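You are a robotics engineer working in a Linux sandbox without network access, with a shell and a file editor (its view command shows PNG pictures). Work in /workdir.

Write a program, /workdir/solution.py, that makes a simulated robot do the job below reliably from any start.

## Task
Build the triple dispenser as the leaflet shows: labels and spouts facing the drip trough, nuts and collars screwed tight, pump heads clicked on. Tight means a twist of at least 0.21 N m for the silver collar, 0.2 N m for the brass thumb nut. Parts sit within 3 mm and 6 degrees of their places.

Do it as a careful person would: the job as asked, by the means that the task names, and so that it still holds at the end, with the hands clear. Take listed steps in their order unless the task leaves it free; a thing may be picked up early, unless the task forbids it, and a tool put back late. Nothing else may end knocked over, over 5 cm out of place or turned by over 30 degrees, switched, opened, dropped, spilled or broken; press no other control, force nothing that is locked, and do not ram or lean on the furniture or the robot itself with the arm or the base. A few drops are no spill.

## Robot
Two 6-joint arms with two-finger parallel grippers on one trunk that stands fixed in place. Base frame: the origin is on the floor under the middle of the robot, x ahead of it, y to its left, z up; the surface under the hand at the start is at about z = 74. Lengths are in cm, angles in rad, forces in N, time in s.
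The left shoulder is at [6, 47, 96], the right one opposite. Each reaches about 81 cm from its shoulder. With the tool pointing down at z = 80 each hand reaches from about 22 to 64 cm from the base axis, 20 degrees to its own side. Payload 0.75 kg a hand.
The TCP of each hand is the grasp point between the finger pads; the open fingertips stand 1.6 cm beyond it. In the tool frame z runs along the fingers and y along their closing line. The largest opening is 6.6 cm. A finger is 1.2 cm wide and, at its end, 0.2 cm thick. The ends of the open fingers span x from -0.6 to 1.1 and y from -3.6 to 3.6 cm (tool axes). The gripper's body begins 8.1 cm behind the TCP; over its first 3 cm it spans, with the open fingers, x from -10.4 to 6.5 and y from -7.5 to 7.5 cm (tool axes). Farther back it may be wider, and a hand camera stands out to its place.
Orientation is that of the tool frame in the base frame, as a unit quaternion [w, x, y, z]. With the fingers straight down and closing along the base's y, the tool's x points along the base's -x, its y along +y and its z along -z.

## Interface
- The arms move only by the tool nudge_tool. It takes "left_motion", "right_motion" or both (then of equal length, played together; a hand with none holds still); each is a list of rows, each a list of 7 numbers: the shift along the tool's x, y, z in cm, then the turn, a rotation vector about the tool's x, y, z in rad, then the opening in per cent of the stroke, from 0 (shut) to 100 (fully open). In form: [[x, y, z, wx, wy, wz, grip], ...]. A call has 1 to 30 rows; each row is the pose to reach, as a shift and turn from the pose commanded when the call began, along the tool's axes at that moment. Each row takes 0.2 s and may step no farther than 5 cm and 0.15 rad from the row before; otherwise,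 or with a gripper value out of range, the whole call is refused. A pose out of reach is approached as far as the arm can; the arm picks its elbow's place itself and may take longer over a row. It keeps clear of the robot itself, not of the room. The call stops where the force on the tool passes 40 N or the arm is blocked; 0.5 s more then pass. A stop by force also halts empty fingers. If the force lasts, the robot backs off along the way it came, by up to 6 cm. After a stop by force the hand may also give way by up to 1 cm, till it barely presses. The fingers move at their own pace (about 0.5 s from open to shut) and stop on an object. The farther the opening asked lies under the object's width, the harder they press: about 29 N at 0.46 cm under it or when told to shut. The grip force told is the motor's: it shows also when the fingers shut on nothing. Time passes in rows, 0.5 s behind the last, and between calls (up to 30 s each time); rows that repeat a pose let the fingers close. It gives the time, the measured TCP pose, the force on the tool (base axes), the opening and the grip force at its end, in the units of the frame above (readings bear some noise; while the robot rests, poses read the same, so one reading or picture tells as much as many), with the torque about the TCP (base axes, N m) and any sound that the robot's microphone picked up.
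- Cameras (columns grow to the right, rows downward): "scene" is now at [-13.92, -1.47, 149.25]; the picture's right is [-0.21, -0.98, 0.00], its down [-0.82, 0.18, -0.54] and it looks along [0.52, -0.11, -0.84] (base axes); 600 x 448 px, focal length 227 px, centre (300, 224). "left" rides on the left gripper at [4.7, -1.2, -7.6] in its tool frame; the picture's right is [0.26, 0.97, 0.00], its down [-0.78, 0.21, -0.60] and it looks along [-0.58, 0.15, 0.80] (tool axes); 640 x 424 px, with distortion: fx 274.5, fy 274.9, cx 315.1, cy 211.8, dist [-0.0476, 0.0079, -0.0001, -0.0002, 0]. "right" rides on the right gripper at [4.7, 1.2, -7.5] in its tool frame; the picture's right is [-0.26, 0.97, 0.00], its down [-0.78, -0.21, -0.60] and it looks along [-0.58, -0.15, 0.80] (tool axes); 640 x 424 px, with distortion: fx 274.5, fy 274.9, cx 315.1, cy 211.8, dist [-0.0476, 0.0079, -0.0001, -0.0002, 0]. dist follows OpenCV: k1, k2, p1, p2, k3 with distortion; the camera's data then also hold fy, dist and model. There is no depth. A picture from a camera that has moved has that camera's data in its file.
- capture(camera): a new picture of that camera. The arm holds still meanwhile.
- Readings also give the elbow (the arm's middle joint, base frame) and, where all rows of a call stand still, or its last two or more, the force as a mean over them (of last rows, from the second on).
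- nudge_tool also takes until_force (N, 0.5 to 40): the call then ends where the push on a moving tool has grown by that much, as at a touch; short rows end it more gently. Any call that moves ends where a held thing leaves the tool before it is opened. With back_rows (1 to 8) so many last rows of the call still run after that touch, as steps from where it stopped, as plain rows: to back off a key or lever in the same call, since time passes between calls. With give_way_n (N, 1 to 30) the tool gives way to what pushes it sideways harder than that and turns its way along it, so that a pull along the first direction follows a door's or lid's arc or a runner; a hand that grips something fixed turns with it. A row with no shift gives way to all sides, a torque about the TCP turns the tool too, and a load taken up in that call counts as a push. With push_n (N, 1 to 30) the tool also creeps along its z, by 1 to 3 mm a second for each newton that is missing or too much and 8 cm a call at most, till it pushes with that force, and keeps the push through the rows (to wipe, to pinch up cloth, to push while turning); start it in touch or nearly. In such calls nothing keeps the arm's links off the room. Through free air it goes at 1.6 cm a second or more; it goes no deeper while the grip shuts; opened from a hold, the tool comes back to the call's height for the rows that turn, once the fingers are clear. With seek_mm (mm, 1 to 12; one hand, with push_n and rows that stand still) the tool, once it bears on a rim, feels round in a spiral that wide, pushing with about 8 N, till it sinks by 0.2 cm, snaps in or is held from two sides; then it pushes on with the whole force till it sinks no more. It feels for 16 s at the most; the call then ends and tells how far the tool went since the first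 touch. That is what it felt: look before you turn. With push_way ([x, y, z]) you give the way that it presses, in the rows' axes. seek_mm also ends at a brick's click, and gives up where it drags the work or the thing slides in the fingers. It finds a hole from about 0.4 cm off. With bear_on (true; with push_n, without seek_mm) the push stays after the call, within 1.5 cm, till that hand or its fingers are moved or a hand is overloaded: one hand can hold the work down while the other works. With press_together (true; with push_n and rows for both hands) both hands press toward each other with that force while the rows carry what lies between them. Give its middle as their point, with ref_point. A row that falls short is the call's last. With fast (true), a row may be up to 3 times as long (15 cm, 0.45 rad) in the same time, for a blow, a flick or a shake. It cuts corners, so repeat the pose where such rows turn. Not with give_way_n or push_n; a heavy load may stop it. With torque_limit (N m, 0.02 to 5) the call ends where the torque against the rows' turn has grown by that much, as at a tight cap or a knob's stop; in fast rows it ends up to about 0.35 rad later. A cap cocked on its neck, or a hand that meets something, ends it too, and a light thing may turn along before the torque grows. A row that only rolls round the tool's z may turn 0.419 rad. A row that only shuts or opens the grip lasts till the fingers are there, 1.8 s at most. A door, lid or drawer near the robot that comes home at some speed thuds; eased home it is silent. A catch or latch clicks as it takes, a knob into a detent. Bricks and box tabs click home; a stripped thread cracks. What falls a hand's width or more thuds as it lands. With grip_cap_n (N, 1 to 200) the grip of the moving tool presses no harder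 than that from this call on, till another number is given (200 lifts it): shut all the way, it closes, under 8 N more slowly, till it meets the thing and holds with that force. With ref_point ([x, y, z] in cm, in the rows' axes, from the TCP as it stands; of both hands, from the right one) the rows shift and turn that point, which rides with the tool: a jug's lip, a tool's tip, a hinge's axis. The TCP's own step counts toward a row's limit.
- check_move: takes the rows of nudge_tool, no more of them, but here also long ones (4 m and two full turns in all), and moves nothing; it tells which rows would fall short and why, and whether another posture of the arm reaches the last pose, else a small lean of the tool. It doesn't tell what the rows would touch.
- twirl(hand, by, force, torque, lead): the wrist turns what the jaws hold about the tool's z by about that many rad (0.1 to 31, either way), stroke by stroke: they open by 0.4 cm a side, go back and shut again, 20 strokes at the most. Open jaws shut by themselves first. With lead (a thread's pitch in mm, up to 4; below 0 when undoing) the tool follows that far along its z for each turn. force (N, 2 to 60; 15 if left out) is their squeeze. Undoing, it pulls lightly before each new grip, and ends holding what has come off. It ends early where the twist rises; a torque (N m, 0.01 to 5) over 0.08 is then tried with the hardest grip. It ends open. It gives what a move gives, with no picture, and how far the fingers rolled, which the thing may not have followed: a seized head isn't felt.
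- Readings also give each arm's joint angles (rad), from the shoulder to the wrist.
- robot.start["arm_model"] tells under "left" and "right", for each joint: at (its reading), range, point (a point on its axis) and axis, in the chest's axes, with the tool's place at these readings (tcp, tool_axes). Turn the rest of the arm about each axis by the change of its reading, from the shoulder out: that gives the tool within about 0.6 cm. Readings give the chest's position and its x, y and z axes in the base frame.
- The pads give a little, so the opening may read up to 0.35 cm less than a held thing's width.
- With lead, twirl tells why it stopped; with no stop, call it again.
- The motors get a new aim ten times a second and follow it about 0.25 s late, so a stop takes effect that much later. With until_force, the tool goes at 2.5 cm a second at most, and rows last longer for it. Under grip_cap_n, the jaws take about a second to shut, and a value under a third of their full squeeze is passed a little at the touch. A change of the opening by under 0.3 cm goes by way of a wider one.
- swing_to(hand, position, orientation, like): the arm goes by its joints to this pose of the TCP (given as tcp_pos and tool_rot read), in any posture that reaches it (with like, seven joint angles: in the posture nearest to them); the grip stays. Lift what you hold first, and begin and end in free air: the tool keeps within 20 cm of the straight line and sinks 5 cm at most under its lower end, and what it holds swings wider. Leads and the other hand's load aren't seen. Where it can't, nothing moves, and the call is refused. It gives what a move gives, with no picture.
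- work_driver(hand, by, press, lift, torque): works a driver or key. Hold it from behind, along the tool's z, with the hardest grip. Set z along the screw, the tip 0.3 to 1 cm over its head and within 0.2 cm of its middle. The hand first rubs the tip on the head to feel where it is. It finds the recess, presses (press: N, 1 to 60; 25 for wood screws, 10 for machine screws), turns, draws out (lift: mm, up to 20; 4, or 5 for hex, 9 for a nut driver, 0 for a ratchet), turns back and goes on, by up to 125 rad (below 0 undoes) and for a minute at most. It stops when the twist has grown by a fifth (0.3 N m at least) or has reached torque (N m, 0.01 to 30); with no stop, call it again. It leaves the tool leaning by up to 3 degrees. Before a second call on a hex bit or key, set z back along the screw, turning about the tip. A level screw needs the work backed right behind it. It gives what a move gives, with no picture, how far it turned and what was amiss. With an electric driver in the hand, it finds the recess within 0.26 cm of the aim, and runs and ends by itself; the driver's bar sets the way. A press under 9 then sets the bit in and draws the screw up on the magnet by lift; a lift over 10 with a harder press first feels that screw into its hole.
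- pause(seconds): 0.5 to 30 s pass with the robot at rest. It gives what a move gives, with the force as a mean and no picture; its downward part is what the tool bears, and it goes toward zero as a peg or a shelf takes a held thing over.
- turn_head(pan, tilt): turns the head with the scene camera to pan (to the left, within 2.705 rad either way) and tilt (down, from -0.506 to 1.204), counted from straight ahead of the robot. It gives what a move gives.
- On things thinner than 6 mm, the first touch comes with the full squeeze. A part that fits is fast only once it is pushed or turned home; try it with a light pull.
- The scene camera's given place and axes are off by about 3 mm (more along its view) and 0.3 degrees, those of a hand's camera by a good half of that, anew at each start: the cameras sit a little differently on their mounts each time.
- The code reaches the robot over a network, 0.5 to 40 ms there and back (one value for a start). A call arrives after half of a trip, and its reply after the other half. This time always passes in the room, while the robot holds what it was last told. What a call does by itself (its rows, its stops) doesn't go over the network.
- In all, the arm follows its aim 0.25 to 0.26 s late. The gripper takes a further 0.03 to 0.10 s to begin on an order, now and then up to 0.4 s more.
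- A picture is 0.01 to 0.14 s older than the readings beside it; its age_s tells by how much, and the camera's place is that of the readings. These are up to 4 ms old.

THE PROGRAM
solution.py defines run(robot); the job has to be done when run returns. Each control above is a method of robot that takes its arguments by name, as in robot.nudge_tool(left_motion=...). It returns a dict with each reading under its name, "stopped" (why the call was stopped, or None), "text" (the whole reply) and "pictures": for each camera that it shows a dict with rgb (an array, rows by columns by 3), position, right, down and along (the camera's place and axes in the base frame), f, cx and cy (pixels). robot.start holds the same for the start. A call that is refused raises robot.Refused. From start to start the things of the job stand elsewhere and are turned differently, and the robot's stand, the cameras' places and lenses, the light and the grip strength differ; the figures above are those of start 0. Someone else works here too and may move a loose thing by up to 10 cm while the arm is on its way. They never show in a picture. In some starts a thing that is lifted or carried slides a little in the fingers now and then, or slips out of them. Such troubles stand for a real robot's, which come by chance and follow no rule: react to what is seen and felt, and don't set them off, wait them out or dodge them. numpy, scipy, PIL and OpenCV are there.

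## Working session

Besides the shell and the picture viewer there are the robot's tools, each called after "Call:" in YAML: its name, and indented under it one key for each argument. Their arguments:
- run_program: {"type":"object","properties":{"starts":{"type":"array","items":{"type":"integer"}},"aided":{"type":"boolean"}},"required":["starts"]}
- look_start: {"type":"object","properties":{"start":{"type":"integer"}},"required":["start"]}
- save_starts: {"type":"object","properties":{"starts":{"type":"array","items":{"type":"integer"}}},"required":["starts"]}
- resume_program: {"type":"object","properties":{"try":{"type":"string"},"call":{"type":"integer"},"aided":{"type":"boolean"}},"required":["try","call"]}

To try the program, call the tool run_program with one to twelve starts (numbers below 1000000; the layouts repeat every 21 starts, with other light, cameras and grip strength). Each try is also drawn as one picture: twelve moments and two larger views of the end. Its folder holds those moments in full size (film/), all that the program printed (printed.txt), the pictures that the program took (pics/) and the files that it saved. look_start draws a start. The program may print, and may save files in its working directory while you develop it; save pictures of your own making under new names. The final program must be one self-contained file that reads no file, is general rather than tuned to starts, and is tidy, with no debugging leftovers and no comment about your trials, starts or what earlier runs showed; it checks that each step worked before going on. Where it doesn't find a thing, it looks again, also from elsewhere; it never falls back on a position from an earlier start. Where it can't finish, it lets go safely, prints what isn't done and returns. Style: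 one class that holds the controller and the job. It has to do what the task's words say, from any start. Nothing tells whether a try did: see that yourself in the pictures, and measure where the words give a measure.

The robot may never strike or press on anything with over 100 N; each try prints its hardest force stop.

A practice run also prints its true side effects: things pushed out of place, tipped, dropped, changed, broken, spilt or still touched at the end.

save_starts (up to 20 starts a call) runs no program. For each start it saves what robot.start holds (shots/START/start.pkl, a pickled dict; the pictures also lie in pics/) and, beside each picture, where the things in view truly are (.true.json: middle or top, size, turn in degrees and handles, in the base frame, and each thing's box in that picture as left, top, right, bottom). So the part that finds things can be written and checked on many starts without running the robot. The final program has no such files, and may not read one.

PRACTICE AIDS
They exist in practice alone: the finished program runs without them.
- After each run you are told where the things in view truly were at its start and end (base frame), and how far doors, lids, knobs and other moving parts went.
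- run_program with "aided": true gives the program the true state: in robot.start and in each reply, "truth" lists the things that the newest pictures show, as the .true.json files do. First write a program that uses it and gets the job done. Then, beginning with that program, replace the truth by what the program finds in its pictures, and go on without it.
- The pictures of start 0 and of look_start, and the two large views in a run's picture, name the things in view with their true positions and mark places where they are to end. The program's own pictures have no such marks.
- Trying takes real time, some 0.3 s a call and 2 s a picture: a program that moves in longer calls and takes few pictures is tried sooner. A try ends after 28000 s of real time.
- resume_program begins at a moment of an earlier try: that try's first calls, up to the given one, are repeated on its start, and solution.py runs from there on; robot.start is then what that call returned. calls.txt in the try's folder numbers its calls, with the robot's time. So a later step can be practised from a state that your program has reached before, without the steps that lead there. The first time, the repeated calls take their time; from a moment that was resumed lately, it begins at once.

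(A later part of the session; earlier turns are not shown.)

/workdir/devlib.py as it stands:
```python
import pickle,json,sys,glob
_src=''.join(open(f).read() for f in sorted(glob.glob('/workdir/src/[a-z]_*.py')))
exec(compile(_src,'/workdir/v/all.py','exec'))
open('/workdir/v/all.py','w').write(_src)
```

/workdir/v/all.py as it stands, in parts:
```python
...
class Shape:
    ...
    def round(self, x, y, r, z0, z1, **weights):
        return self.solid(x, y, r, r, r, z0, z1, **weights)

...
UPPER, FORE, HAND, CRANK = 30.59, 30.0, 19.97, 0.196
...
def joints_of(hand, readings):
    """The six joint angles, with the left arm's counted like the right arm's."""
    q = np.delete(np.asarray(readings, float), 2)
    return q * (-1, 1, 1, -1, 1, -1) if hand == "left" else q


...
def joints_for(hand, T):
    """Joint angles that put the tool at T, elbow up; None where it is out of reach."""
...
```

Call:
run_program:
  starts: [0,3]

```text
start 0: the program ran to its end; ended at 204 s after 171 calls; force stops 0; side effects: none; picture: runs/007_start0/film.png
truly, at the start (base frame, cm): dispenser rack middle [43.5, -12.2, 80.2], turned -90.0 degrees; shampoo bottle middle [41.1, 8.0, 80.3], turned -99.0 degrees; white pump middle [55.4, -35.7, 81.5], turned 86.0 degrees; conditioner bottle middle [67.8, 19.1, 80.3], turned -175.0 degrees; white pump middle [55.0, -41.2, 81.5], turned 86.0 degrees; body wash bottle middle [43.3, 37.8, 80.3], turned -125.0 degrees; white pump middle [54.5, -46.6, 81.5], turned 86.0 degrees; spacer sleeve middle [34.4, 33.1, 78.3], turned 102.0 degrees; spacer sleeve middle [47.5, 24.7, 78.3], turned 85.0 degrees; lock bar middle [63.0, -7.0, 75.6], turned -89.0 degrees; drip trough middle [30.8, -12.3, 75.3], turned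 -87.0 degrees; drip grid middle [31.3, -33.9, 75.7], turned -106.0 degrees; silver collar middle [57.1, -27.0, 74.9], turned -100.0 degrees; black pump head middle [64.5, -32.5, 75.0], turned 179.0 degrees; silver collar middle [42.0, -52.9, 74.9], turned -157.0 degrees; black pump head middle [32.5, -52.5, 75.0], turned -21.0 degrees
truly, at the end (base frame, cm): dispenser rack middle [43.5, -12.2, 80.2], turned -90.0 degrees; shampoo bottle middle [41.1, 8.0, 80.3], turned -99.0 degrees; white pump middle [55.4, -35.7, 81.5], turned 86.0 degrees; conditioner bottle middle [67.8, 19.1, 80.3], turned -175.0 degrees; white pump middle [55.0, -41.2, 81.5], turned 86.0 degrees; body wash bottle middle [43.3, 37.8, 80.3], turned -125.0 degrees; white pump middle [54.5, -46.6, 81.5], turned 86.0 degrees; spacer sleeve middle [34.4, 33.1, 78.3], turned 102.0 degrees; spacer sleeve middle [47.5, 24.7, 78.3], turned 85.0 degrees; lock bar middle [63.0, -7.0, 75.6], turned -89.0 degrees; drip trough middle [30.8, -12.3, 75.3], turned -87.0 degrees; drip grid middle [31.3, -33.9, 75.7], turned -106.0 degrees; silver collar middle [57.1, -27.0, 74.9], turned -100.0 degrees; black pump head middle [64.5, -32.5, 75.0], turned 179.0 degrees; silver collar middle [42.0, -52.9, 74.9], turned -157.0 degrees; black pump head middle [32.5, -52.5, 75.0], turned -21.0 degrees
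154.29509782791138

start 3: the program ran to its end; ended at 202 s after 171 calls; force stops 0; side effects: none; picture: runs/007_start3/film.png
truly, at the start (base frame, cm): dispenser rack middle [46.4, -12.6, 80.2], turned 83.0 degrees; shampoo bottle middle [32.6, 2.9, 80.3], turned -49.0 degrees; white pump middle [50.9, -39.1, 81.5], turned 98.0 degrees; conditioner bottle middle [29.8, 23.8, 80.3], turned -154.0 degrees; white pump middle [51.7, -44.6, 81.5], turned 98.0 degrees; body wash bottle middle [56.2, 9.2, 80.3], turned 123.0 degrees; white pump middle [52.5, -50.0, 81.5], turned 98.0 degrees; spacer sleeve middle [38.3, 11.1, 78.3], turned 61.0 degrees; spacer sleeve middle [41.8, 29.6, 78.3], turned 53.0 degrees; lock bar middle [61.2, -12.8, 75.6], turned -90.0 degrees; drip trough middle [31.2, -21.0, 75.3], turned -70.0 degrees; drip grid middle [27.7, -46.5, 75.7], turned -94.0 degrees; silver collar middle [61.5, -33.0, 74.9], turned -95.0 degrees; black pump head middle [37.6, -36.6, 75.0], turned 34.0 degrees; silver collar middle [34.4, -44.7, 74.9], turned -79.0 degrees; black pump head middle [35.7, -55.0, 75.0], turned 151.0 degrees
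truly, at the end (base frame, cm): dispenser rack middle [46.4, -12.6, 80.2], turned 83.0 degrees; shampoo bottle middle [32.6, 2.9, 80.3], turned -49.0 degrees; white pump middle [50.9, -39.1, 81.5], turned 98.0 degrees; conditioner bottle middle [29.8, 23.8, 80.3], turned -154.0 degrees; white pump middle [51.7, -44.6, 81.5], turned 98.0 degrees; body wash bottle middle [56.2, 9.2, 80.3], turned 123.0 degrees; white pump middle [52.5, -50.0, 81.5], turned 98.0 degrees; spacer sleeve middle [38.3, 11.1, 78.3], turned 61.0 degrees; spacer sleeve middle [41.8, 29.6, 78.3], turned 53.0 degrees; lock bar middle [61.2, -12.8, 75.6], turned -90.0 degrees; drip trough middle [31.2, -21.0, 75.3], turned -70.0 degrees; drip grid middle [29.0, -53.3, 75.7], turned -93.0 degrees; silver collar middle [61.5, -33.0, 74.9], turned -95.0 degrees; black pump head middle [37.6, -36.6, 75.0], turned 34.0 degrees; silver collar middle [34.4, -44.7, 74.9], turned -79.0 degrees; black pump head middle [35.7, -55.0, 75.0], turned 151.0 degrees
158.4833860397339
```

```bash
cd /workdir; ls runs; cat > t2.py <<'E'
from devlib import *
np.set_printoptions(precision=1,suppress=True,linewidth=200)
def readq(l):
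    h=l['h'];r=l['r'];q=joints_of(h,r[h+'_joint angles']);return q
for f in sorted(glob.glob('runs/00[78]*/mv.pkl')):
  log=pickle.load(open(f,'rb'))
  for h in ('right','left'):
    L=[l for l in log if l['h']==h]
    E=np.array([readq(l)-joints_for(h,l['cmd']) for l in L])*1e3
    tags=np.array([l['tag'] for l in L])
    if h=='right':
        print(f);print(np.round(E[(tags=='still')|(tags=='pause')].T).astype(int));print(np.round(E[tags=='creep'].T).astype(int))
    Q=np.array([joints_for(h,l['cmd']) for l in L]);k=np.flatnonzero(tags=='rand');D=np.sign(Q[k]-Q[k-1]);big=np.abs(Q[k]-Q[k-1])>[.02,.06,.06,.03,.03,.03]
    q=Q[k];g=np.c_[np.sin(q[:,1]+CRANK),np.sin(q[:,1]+q[:,2]),np.sin(q[:,1]+q[:,2]+q[:,4])]
    for j in range(6):
        G={1:g,2:g[:,1:],4:g[:,2:]}.get(j,g[:,:0]);X=np.c_[np.ones(len(k)),G];X=np.c_[X,-X*D[:,j:j+1]];m=big[:,j]
        x=np.linalg.lstsq(X[m],E[k,j][m],rcond=None)[0];print(h,j,m.sum(),x,'res',np.std(X[m]@x-E[k,j][m]).round(1))
E
python3 t2.py
```

```text
002_start1
003_start0
004_start0
005_start0
006_start0
007_start0
007_start3
runs/007_start0/mv.pkl
[[ 2  2  2  2  2  2  2  2  2  2  2  2  2  2]
 [ 8  8  8  8  8  8  8  8  8 10 10 10 10 10]
 [10 10 10  8  8  8  8  8  7  7  7  7  5  5]
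 [ 0  0  0  0  0  0  0  0  0  0  0  0  0  0]
 [ 6  6  6  4  4  4  4  4  4  4  4  4  4  4]
 [-2 -2 -2 -2 -2 -2 -2 -2 -2 -2 -2 -2 -2 -2]]
[[ 1  0 -1 -1 -2 -3 -4 -3 -4 -3 -2 -3 -4 -4 -3 -4 -3 -4 -3 -3 -4 -5 -4 -1  0  1  0  0 -1  0 -1  0  1  2  1  2  0 -1  0  1  0  1  1  2]
 [ 8  6  4  2  7  5  6  4  2  0  3  5  3  1  2  0  7  5  5  4  4  2  6  8 10 12 14 16 18 20 22 24 26 28 28 30 29 29 31 33 33 35 37 29]
 [ 7  9 11 13 15 15 14 14 16 18 15 15 15 17 17 18  9 11 11 12 12 14 12  8  6  4  2  0 -2 -4  1 -1 -3 -3 -5 -7  1  1 -1 -3 -5 -7 -7  5]
 [-1 -2 -3 -4  0 -1 -2 -3 -4 -5 -1 -2 -3 -4 -5 -6 -1 -2 -3 -4 -5 -6 -5 -4 -3 -2 -1  0  1  2 -1  0  1  2  3  4  5  4  0  1  2  3  4 -2]
 [ 3  2  0 -1 -1 -2 -1 -2 -3 -4  0 -1  0 -1 -2 -3  3  2  1  2  1  0  1  2  3  4  5  6  7 10  7  8  9 10 11 12  4  5  6  7  8  9 10  1]
 [-3 -4 -5 -4 -5 -6 -7 -6 -7 -7 -2 -3 -1  0 -1  0 -1 -2 -3 -3 -4 -5 -4 -3 -2 -1  0  1  1  0  1  2  3  4  5  6 -4 -4 -3 -2 -1  0 -1  0]]
right 0 53 [0.9 1.1] res 2.9
right 1 52 [-39.4  12.9  52.4   6.3  -3.9   8.3  12.7   1.6] res 4.2
right 2 51 [-21.   29.3  -2.3  -3.8  10.    4.2] res 4.6
right 3 53 [-0.2  2.5] res 4.5
right 4 49 [ 0.9  3.5  3.2 -1.3] res 4.1
right 5 51 [-0.3  1.9] res 4.6
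left 0 53 [-1.1  2. ] res 4.1
left 1 52 [-31.5  18.2  42.8   3.6  -5.6  10.3  13.4   1.6] res 4.0
left 2 51 [-15.1  20.3   2.1   4.    2.5   2.6] res 6.4
left 3 53 [0.4 3.1] res 3.9
left 4 49 [1.5 4.6 2.9 3.2] res 3.9
left 5 51 [0.5 3. ] res 4.2
runs/007_start3/mv.pkl
[[ 2  2  2  2  2  2  2  2  2  2  2  2  2  2]
 [-4 -4 -4 -4 -3 -3 -3 -3 -3 -3 -3 -3 -1 -1]
 [28 28 26 26 26 26 26 26 24 24 24 24 22 22]
 [ 0  0  0  0  0  0  0  0  0  0  0  0  0  0]
 [-1 -1 -1 -1 -1 -1 -1 -1 -1 -1 -1 -1 -3 -3]
 [ 0  0  0  0  0  0  0  0  0  0  0  0  0  0]]
[[  1   0  -1  -2  -3  -4  -4  -3  -4  -5  -6  -7  -6  -5  -5  -6  -5  -4  -3  -3   0  -1   0   1   2   3   4   5   4   3   4   5   6   2   1   2   2   1   2   3   2   1   2   2]
 [ -3   0   2   0   5   3   6   6   4   2   5   3   3   1   0   4   3   3   1  -1   1   6   9  11  13  15  17  19  21  22  24  26  28  30  30  30  32  32  33  35  28  30  30  32]
 [ 24  19  20  20  13  15  12  14  16  16  13  13  13  15  16  11   9  11  11  13  15  10   8   6   4   1   4   2   2   0  -2  -4  -6  -3   2   3   1  -1   1  -1   7   5   5   3]
 [ -1  -2  -3  -4   0  -1  -2  -3  -4  -5  -2  -3  -3  -4  -5  -2  -3  -4  -5  -6  -7  -3  -2  -1   0   1  -1  -2  -1   0   1   2   3   4   5   6   7   8   4   3   2   3   4   5]
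 [ -4  -5  -6  -5   1   0  -1  -2  -3  -4   0  -1   0  -1  -2   2   5   4   3   2   1   5   6   7   8   9   5   6   5   6   7   8  11   3   4   3   4   5   6   7   0   1   2   3]
 [ -1  -2  -3  -4  -5  -6  -7  -6  -6  -7  -8  -9 -10 -11  -8  -9  -8  -8  -9  -6  -5  -1   0  -1   0  -1   0   1   2   3   4   4   5   2   1   2   3   1   0   1   2   1   2   0]]
right 0 53 [1.4 2.7] res 5.5
right 1 52 [-33.3  19.7  44.3   2.8  -0.5   4.   11.    3.1] res 5.5
right 2 51 [-25.4  30.8   3.6   1.9   3.    2.4] res 7.1
right 3 53 [0.2 2.3] res 3.2
right 4 49 [ 1.5  4.3  3.8 -0.8] res 5.4
right 5 51 [0.1 3.2] res 5.4
left 0 53 [-1.3  1.5] res 5.5
left 1 52 [-20.8  15.4  33.5   0.5   3.9   9.4   4.1   0.7] res 4.3
left 2 51 [-20.5  27.3   0.1  -4.8  14.9  -2.9] res 7.3
left 3 53 [1.1 2.3] res 3.3
left 4 49 [0.1 4.8 2.8 1.5] res 6.1
left 5 51 [0.1 3.4] res 4.7
```

```bash
cd /workdir && ls && cat build.py devlib.py && wc -l src/*
```

```text
ba.py
build.py
cam.py
devlib.py
exp
pics
runs
sheet.py
shots
show.py
solution.py
src
start0
t1.py
t1shapes.py
t2.py
t3.py
t4.py
t5.py
v
import glob,sys
parts=sorted(glob.glob('/workdir/src/[a-z]_*.py'))
src=''.join(open(f).read() for f in parts)
for extra in sys.argv[1:]: src+='\n\n'+open(extra).read()
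open('/workdir/solution.py','w').write(src)
import pickle,json,sys,glob
_src=''.join(open(f).read() for f in sorted(glob.glob('/workdir/src/[a-z]_*.py')))
exec(compile(_src,'/workdir/v/all.py','exec'))
open('/workdir/v/all.py','w').write(_src)
   68 src/a_geom.py
  111 src/b_shape.py
  116 src/d_view.py
   33 src/e_kin.py
  328 total
```

```bash
cd /workdir && cat src/a_geom.py src/b_shape.py src/d_view.py src/e_kin.py
```

```text
import cv2
import numpy as np
from scipy import ndimage
from scipy.spatial.transform import Rotation

TABLE = 74.0
UP = np.array([0.0, 0.0, 1.0])
DOWN = np.diag([-1.0, 1.0, -1.0])


# ------------------------------------------------------------------ poses

def turn(vec):
    """Rotation matrix of a rotation vector."""
    return cv2.Rodrigues(np.asarray(vec, float))[0]


def turn_of(rot):
    """Rotation vector of a rotation matrix."""
    return Rotation.from_matrix(rot).as_rotvec()


def pose(pos=(0, 0, 0), rot=None):
    out = np.eye(4)
    out[:3, 3] = pos
    if rot is not None:
        out[:3, :3] = rot
    return out


def standing(x, y, yaw=0.0, z=TABLE):
    return pose((x, y, z), turn((0, 0, yaw)))


def inv(T):
    return pose(-T[:3, :3].T @ T[:3, 3], T[:3, :3].T)


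def apply(T, pts):
    return np.asarray(pts, float) @ T[:3, :3].T + T[:3, 3]


def shifted(T, by):
    return pose(T[:3, 3] + by, T[:3, :3])


def stepped(T, step, pivot=None):
    """T shifted by step[:3] and turned by step[3:] about a pivot, both in the outer frame."""
    pivot = T[:3, 3] if pivot is None else pivot
    rot = turn(step[3:])
    return pose(rot @ (T[:3, 3] - pivot) + pivot + step[:3], rot @ T[:3, :3])


def gap(A, B):
    """The step that takes pose A to pose B."""
    return np.r_[B[:3, 3] - A[:3, 3], turn_of(B[:3, :3] @ A[:3, :3].T)]


def yaw_of(T):
    return np.arctan2(T[1, 0], T[0, 0])


def wrap(angle, period=2 * np.pi):
    return (angle + period / 2) % period - period / 2


def norm(vec):
    return float(np.linalg.norm(vec))


# ------------------------------------------------------------------ shapes

class Shape:
    """A part as upright prisms with rounded corners, and the edges that a camera sees of it."""

    def __init__(self):
        self.solids = np.zeros((0, 7))
        self.points = np.zeros((0, 3))
        self.tangents = np.zeros((0, 3))
        self.weights = np.zeros(0)
        self.walls = []

    def line(self, start, end, weight=1.0, pitch=0.3):
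        start, end = np.asarray(start, float), np.asarray(end, float)
        count = max(2, int(norm(end - start) / pitch))
        along = (np.arange(count) + 0.5) / count
        self._add(start + along[:, None] * (end - start),
                  np.tile((end - start) / norm(end - start), (count, 1)), weight)
        return self

    def rim(self, x, y, a, b, r, z, weight=1.0):
        """A level outline with half sizes a, b and corner radius r."""
        for k in range(4):
            c, s = np.cos(k * np.pi / 2), np.sin(k * np.pi / 2)
            out, side = (a, b) if k % 2 == 0 else (b, a)
            if side - r > 0.2:
                mid, half = np.array([x + c * out, y + s * out, z]), np.array([-s, c, 0]) * (side - max(r, 0.1))
                self.line(mid - half, mid + half, weight)
            if r > 0.25:
                count = int(np.clip(r * 7, 3, 12))
                angle = (k + (np.arange(count) + 0.5) / count) * np.pi / 2
                cs, sn = np.cos(angle), np.sin(angle)
                self._add(np.c_[x + np.sign(cs) * (a - r) + r * cs, y + np.sign(sn) * (b - r) + r * sn, z + 0 * cs],
                          np.c_[-sn, cs, 0 * cs], weight)
        return self

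    def ring(self, x, y, r, z, weight=1.0):
        return self.rim(x, y, r, r, r, z, weight)

    def solid(self, x, y, a, b, r, z0, z1, top=1.0, foot=1.0, wall=1.0):
        """A prism that hides what lies behind it; top, foot and wall weigh its edges."""
        self.solids = np.vstack([self.solids, [x, y, a, b, r, z0, z1]])
        for z, weight in ((z1, top), (z0, foot)):
            if weight:
                self.rim(x, y, a, b, r, z, weight)
        if wall:
            self.walls.append((x, y, a, b, r, z0, z1, wall))
        return self

    def round(self, x, y, r, z0, z1, **weights):
        return self.solid(x, y, r, r, r, z0, z1, **weights)

    def filler(self, x0, x1, y0, y1, z0, z1):
        return self.solid((x0 + x1) / 2, (y0 + y1) / 2, (x1 - x0) / 2, (y1 - y0) / 2, 0, z0, z1, 0, 0, 0)

    def _add(self, points, tangents, weight):
        self.points = np.vstack([self.points, points])
        self.tangents = np.vstack([self.tangents, tangents])
        self.weights = np.r_[self.weights, np.full(len(points), weight)]

    def edges(self, eye):
        """Points, tangents and weights of the fixed edges and of the outlines seen from eye."""
        points, weights = [self.points], [self.weights]
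        for x, y, a, b, r, z0, z1, weight in self.walls:
            corners = np.array([[1, 1], [1, -1], [-1, -1], [-1, 1]]) * (a - r, b - r) + (x, y) - eye[:2]
            dist = np.hypot(*corners.T)
            if (dist < r * 1.02 + 1e-6).any() or (abs(eye[0] - x) < a and abs(eye[1] - y) < b):
                continue
            middle = np.arctan2(y - eye[1], x - eye[0])
            bearing = wrap(np.arctan2(corners[:, 1], corners[:, 0]) - middle)
            count = max(2, int((z1 - z0) / 0.3))
            heights = z0 + (z1 - z0) * (np.arange(count) + 0.5) / count
            for side in (-1, 1):
                graze = bearing + side * np.arcsin(r / dist)
                k = np.argmax(side * graze)
                spot = eye[:2] + np.sqrt(dist[k] ** 2 - r * r) * np.array(
                    [np.cos(middle + graze[k]), np.sin(middle + graze[k])])
                points.append(np.c_[np.tile(spot, (count, 1)), heights])
                weights.append(np.full(count, weight))
        points = np.vstack(points)
        tangents = np.vstack([self.tangents, np.tile(UP, (len(points) - len(self.points), 1))])
        return points, tangents, np.concatenate(weights)

    def hides(self, eye, points, slack=0.03):
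        """Which of the points lie behind this shape for an eye, all in the shape's frame."""
        x, y, a, b, r, z0, z1 = self.solids.T
        way = (points - eye)[:, None, :]
        way = np.where(np.abs(way) < 1e-9, 1e-9, way)
        is_round = r >= np.maximum(a, b) - 1e-6
        cut = np.where(is_round, 0, 0.3 * r) + slack
        low = (np.c_[x - a + cut, y - b + cut, z0 + slack] - eye) / way
        high = (np.c_[x + a - cut, y + b - cut, z1 - slack] - eye) / way
        enter, leave = np.minimum(low, high).max(2), np.maximum(low, high).min(2)
        off = np.c_[x, y] - eye[:2]
        qa, qb = (way[..., :2] ** 2).sum(2), (way[..., :2] * off).sum(2)
        disc = qb * qb - qa * ((off ** 2).sum(1) - (r - slack) ** 2)
        root = np.sqrt(np.maximum(disc, 0))
        enter = np.where(is_round, np.maximum(enter, (qb - root) / qa), enter)
        leave = np.where(is_round, np.minimum(leave, (qb + root) / qa), leave)
        return ((enter < leave) & (enter < 1) & (leave > 0)).any(1)

    def distance(self, points):
        """Distance of points in the shape's frame to its solids, below 0 inside."""
        x, y, a, b, r, z0, z1 = self.solids.T
        dx = np.abs(points[:, None, 0] - x) - (a - r)
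        dy = np.abs(points[:, None, 1] - y) - (b - r)
        flat = np.hypot(np.maximum(dx, 0), np.maximum(dy, 0)) + np.minimum(np.maximum(dx, dy), 0) - r
        tall = np.abs(points[:, None, 2] - (z0 + z1) / 2) - (z1 - z0) / 2
        return (np.hypot(np.maximum(flat, 0), np.maximum(tall, 0)) + np.minimum(np.maximum(flat, tall), 0)).min(1)


# ------------------------------------------------------------------ pictures

class View:
    """A picture with its lens, its pose and its colour gradients."""

    def __init__(self, picture):
        self.rgb = picture["rgb"]
        self.size = self.rgb.shape[1::-1]
        self.focal = np.array([picture["f"], picture.get("fy", picture["f"])])
        self.centre = np.array([picture["cx"], picture["cy"]])
        self.dist = np.array(picture.get("dist", np.zeros(5)), float)
        u, _, vt = np.linalg.svd(np.c_[picture["right"], picture["down"], picture["along"]])
        self.T = pose(picture["position"], u @ vt)
        self.smooth = cv2.GaussianBlur(self.rgb.astype(np.float32), (0, 0), 0.7)
        self.gx = cv2.Sobel(self.smooth, cv2.CV_32F, 1, 0, ksize=3, scale=1 / 8)
        self.gy = cv2.Sobel(self.smooth, cv2.CV_32F, 0, 1, ksize=3, scale=1 / 8)
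        self.level = cv2.GaussianBlur(self.smooth.mean(2), (0, 0), 1.5) + 25
        self.free = np.zeros(self.rgb.shape[:2], np.uint8)
        self.free[3:-3, 3:-3] = 1

    def pixels(self, local):
        """Pixels of points given in the camera's frame."""
        flat = local[:, :2] / np.maximum(local[:, 2:], 0.3)
        r2 = np.minimum((flat ** 2).sum(1, keepdims=True), 4.0)
        return self.centre + self.focal * flat * (1 + self.dist[0] * r2 + self.dist[1] * r2 * r2)

    def project(self, points):
        return self.pixels(apply(inv(self.T), np.atleast_2d(points)))

    def rays(self, pixels):
        """Directions through pixels, in the base frame."""
        bent = (np.atleast_2d(pixels) - self.centre) / self.focal
        flat = bent
        for _ in range(5):
            r2 = (flat ** 2).sum(1, keepdims=True)
            flat = bent / (1 + self.dist[0] * r2 + self.dist[1] * r2 * r2)
        return np.c_[flat, np.ones(len(flat))] @ self.T[:3, :3].T

    def on_level(self, pixels, z):
        rays = self.rays(pixels)
        return self.T[:3, 3] + rays * ((z - self.T[2, 3]) / rays[:, 2:])

    def shows(self, pixels):
        col, row = np.round(pixels).astype(int).T
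        inside = (col >= 0) & (col < self.size[0]) & (row >= 0) & (row < self.size[1])
        return inside & (self.free[np.clip(row, 0, self.size[1] - 1), np.clip(col, 0, self.size[0] - 1)] > 0)

    @staticmethod
    def sample(image, pixels):
        grid = np.ascontiguousarray(pixels, np.float32).reshape(len(pixels), -1, 2)
        out = cv2.remap(image, grid, None, cv2.INTER_LINEAR, borderMode=cv2.BORDER_CONSTANT)
        return out.reshape(pixels.shape[:-1] + image.shape[2:])

    def contrast(self, pixels, normals):
        """Contrast of an edge with these normals, less that of edges across it."""
        gx, gy = self.sample(self.gx, pixels), self.sample(self.gy, pixels)
        nx, ny = (normals[:, k].astype(np.float32).reshape((-1,) + (1,) * (gx.ndim - 1)) for k in (0, 1))
        across, along = gx * nx + gy * ny, gy * nx - gx * ny
        return across, along

    def edge_steps(self, pixels, normals, reach):
        """Offsets along each normal, and the edge contrast at each of them."""
        offsets = np.arange(-np.ceil(reach) - 1, np.ceil(reach) + 1.1, 0.5 if reach < 5 else 1.0)
        line = pixels[:, None] + offsets[:, None] * normals[:, None]
        side = np.c_[-normals[:, 1], normals[:, 0]][:, None] * 1.2
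        across, along = self.contrast(np.stack([line - side, line, line + side], 2), normals)
        across, along = (np.sqrt((g.mean(2) ** 2).mean(-1)) for g in (across, along))
        return offsets, across, along, line

    def nearest_edges(self, pixels, normals, reach):
        """For each pixel the offset of the likeliest edge along its normal, and how clear it is (0 to 1)."""
        offsets, across, along, line = self.edge_steps(pixels, normals, reach)
        left, mid, right = across[:, :-2], across[:, 1:-1], across[:, 2:]
        peak = (mid >= left) & (mid > right) & (self.sample(self.free, line[:, 1:-1]) > 0)
        strength = np.maximum(mid - 1.2 * along[:, 1:-1], 0) / (self.sample(self.level, line[:, 1:-1]) + 1)
        clear = strength ** 2 / (strength ** 2 + FAINT ** 2)
        merit = peak * clear * strength ** 0.25 * np.exp(-0.5 * (offsets[1:-1] / (0.6 * reach)) ** 2)
        best = merit.argmax(1)
        rows = np.arange(len(pixels))
        a, b, c = left[rows, best], mid[rows, best], right[rows, best]
        fine = 0.5 * (a - c) / np.minimum(a - 2 * b + c, -1e-6) * (offsets[1] - offsets[0])
        return offsets[1:-1][best] + np.clip(fine, -1, 1), (peak * clear)[rows, best]


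FAINT = 0.012


def outline(view, shape, T, blockers=()):
    """The edge points of a shape at pose T that the view shows: points, pixels, normals, weights."""
    eye = view.T[:3, 3]
    local_eye = apply(inv(T), eye)
    local, tangents, weights = shape.edges(local_eye)
    points = apply(T, local)
    seen = apply(inv(view.T), points)
    pixels = view.pixels(seen)
    ahead = view.pixels(seen + 0.02 * tangents @ (view.T[:3, :3].T @ T[:3, :3]).T) - pixels
    length = np.hypot(*ahead.T)
    keep = np.flatnonzero((seen[:, 2] > 1) & view.shows(pixels) & (length > 1e-4))
    if len(shape.solids):
        keep = keep[~shape.hides(local_eye, local[keep])]
    for other, at in blockers:
        back = inv(at)
        keep = keep[~other.hides(apply(back, eye), apply(back, points[keep]), -0.08)]
    normals = np.c_[-ahead[keep, 1], ahead[keep, 0]] / length[keep, None]
    slant = np.minimum(1, length[keep] * seen[keep, 2] / (0.02 * view.focal[0]) * 1.5)
    return points[keep], pixels[keep], normals, weights[keep] * slant


def pull(view, points, normals, pivot):
    """How far edge points move along their normals for a step of their body about a pivot."""
    seen = apply(inv(view.T), points)
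    scale = normals * view.focal / seen[:, 2:]
    force = np.c_[scale, -(scale * seen[:, :2]).sum(1) / seen[:, 2]] @ view.T[:3, :3].T
    return np.c_[force, np.cross(points - pivot, force)]


# ------------------------------------------------------------------ arm geometry

UPPER, FORE, HAND, CRANK = 30.59, 30.0, 19.97, 0.196
SHOULDER = {"left": np.array([6.0, 47.0, 96.0]), "right": np.array([6.0, -47.0, 96.0])}


def joints_of(hand, readings):
    """The six joint angles, with the left arm's counted like the right arm's."""
    q = np.delete(np.asarray(readings, float), 2)
    return q * (-1, 1, 1, -1, 1, -1) if hand == "left" else q


def tool_at(hand, q):
    base, fore = turn((0, 0, q[0])), turn((0, q[1] + q[2], 0))
    rot = base @ fore @ turn((0, 0, q[3])) @ turn((0, q[4], 0)) @ turn((0, 0, q[5]))
    wrist = base @ (UPPER * turn((0, q[1] + CRANK, 0))[:, 2] + FORE * fore[:, 2])
    return pose(SHOULDER[hand] + wrist + HAND * rot[:, 2], rot)


def joints_for(hand, T):
    """Joint angles that put the tool at T, elbow up; None where it is out of reach."""
    wrist = T[:3, 3] - HAND * T[:3, 2] - SHOULDER[hand]
    span = norm(wrist)
    if not 12 < span < UPPER + FORE:
        return None
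    bend = np.arccos((span ** 2 - UPPER ** 2 - FORE ** 2) / (2 * UPPER * FORE))
    upper = np.arccos(wrist[2] / span) - np.arctan2(FORE * np.sin(bend), UPPER + FORE * np.cos(bend))
    base = np.arctan2(wrist[1], wrist[0])
    rest = (turn((0, 0, base)) @ turn((0, upper + bend, 0))).T @ T[:3, :3]
    return np.array([base, upper - CRANK, bend + CRANK, np.arctan2(rest[1, 2], rest[0, 2]),
                     np.arccos(np.clip(rest[2, 2], -1, 1)), np.arctan2(rest[2, 1], -rest[2, 0])])
```

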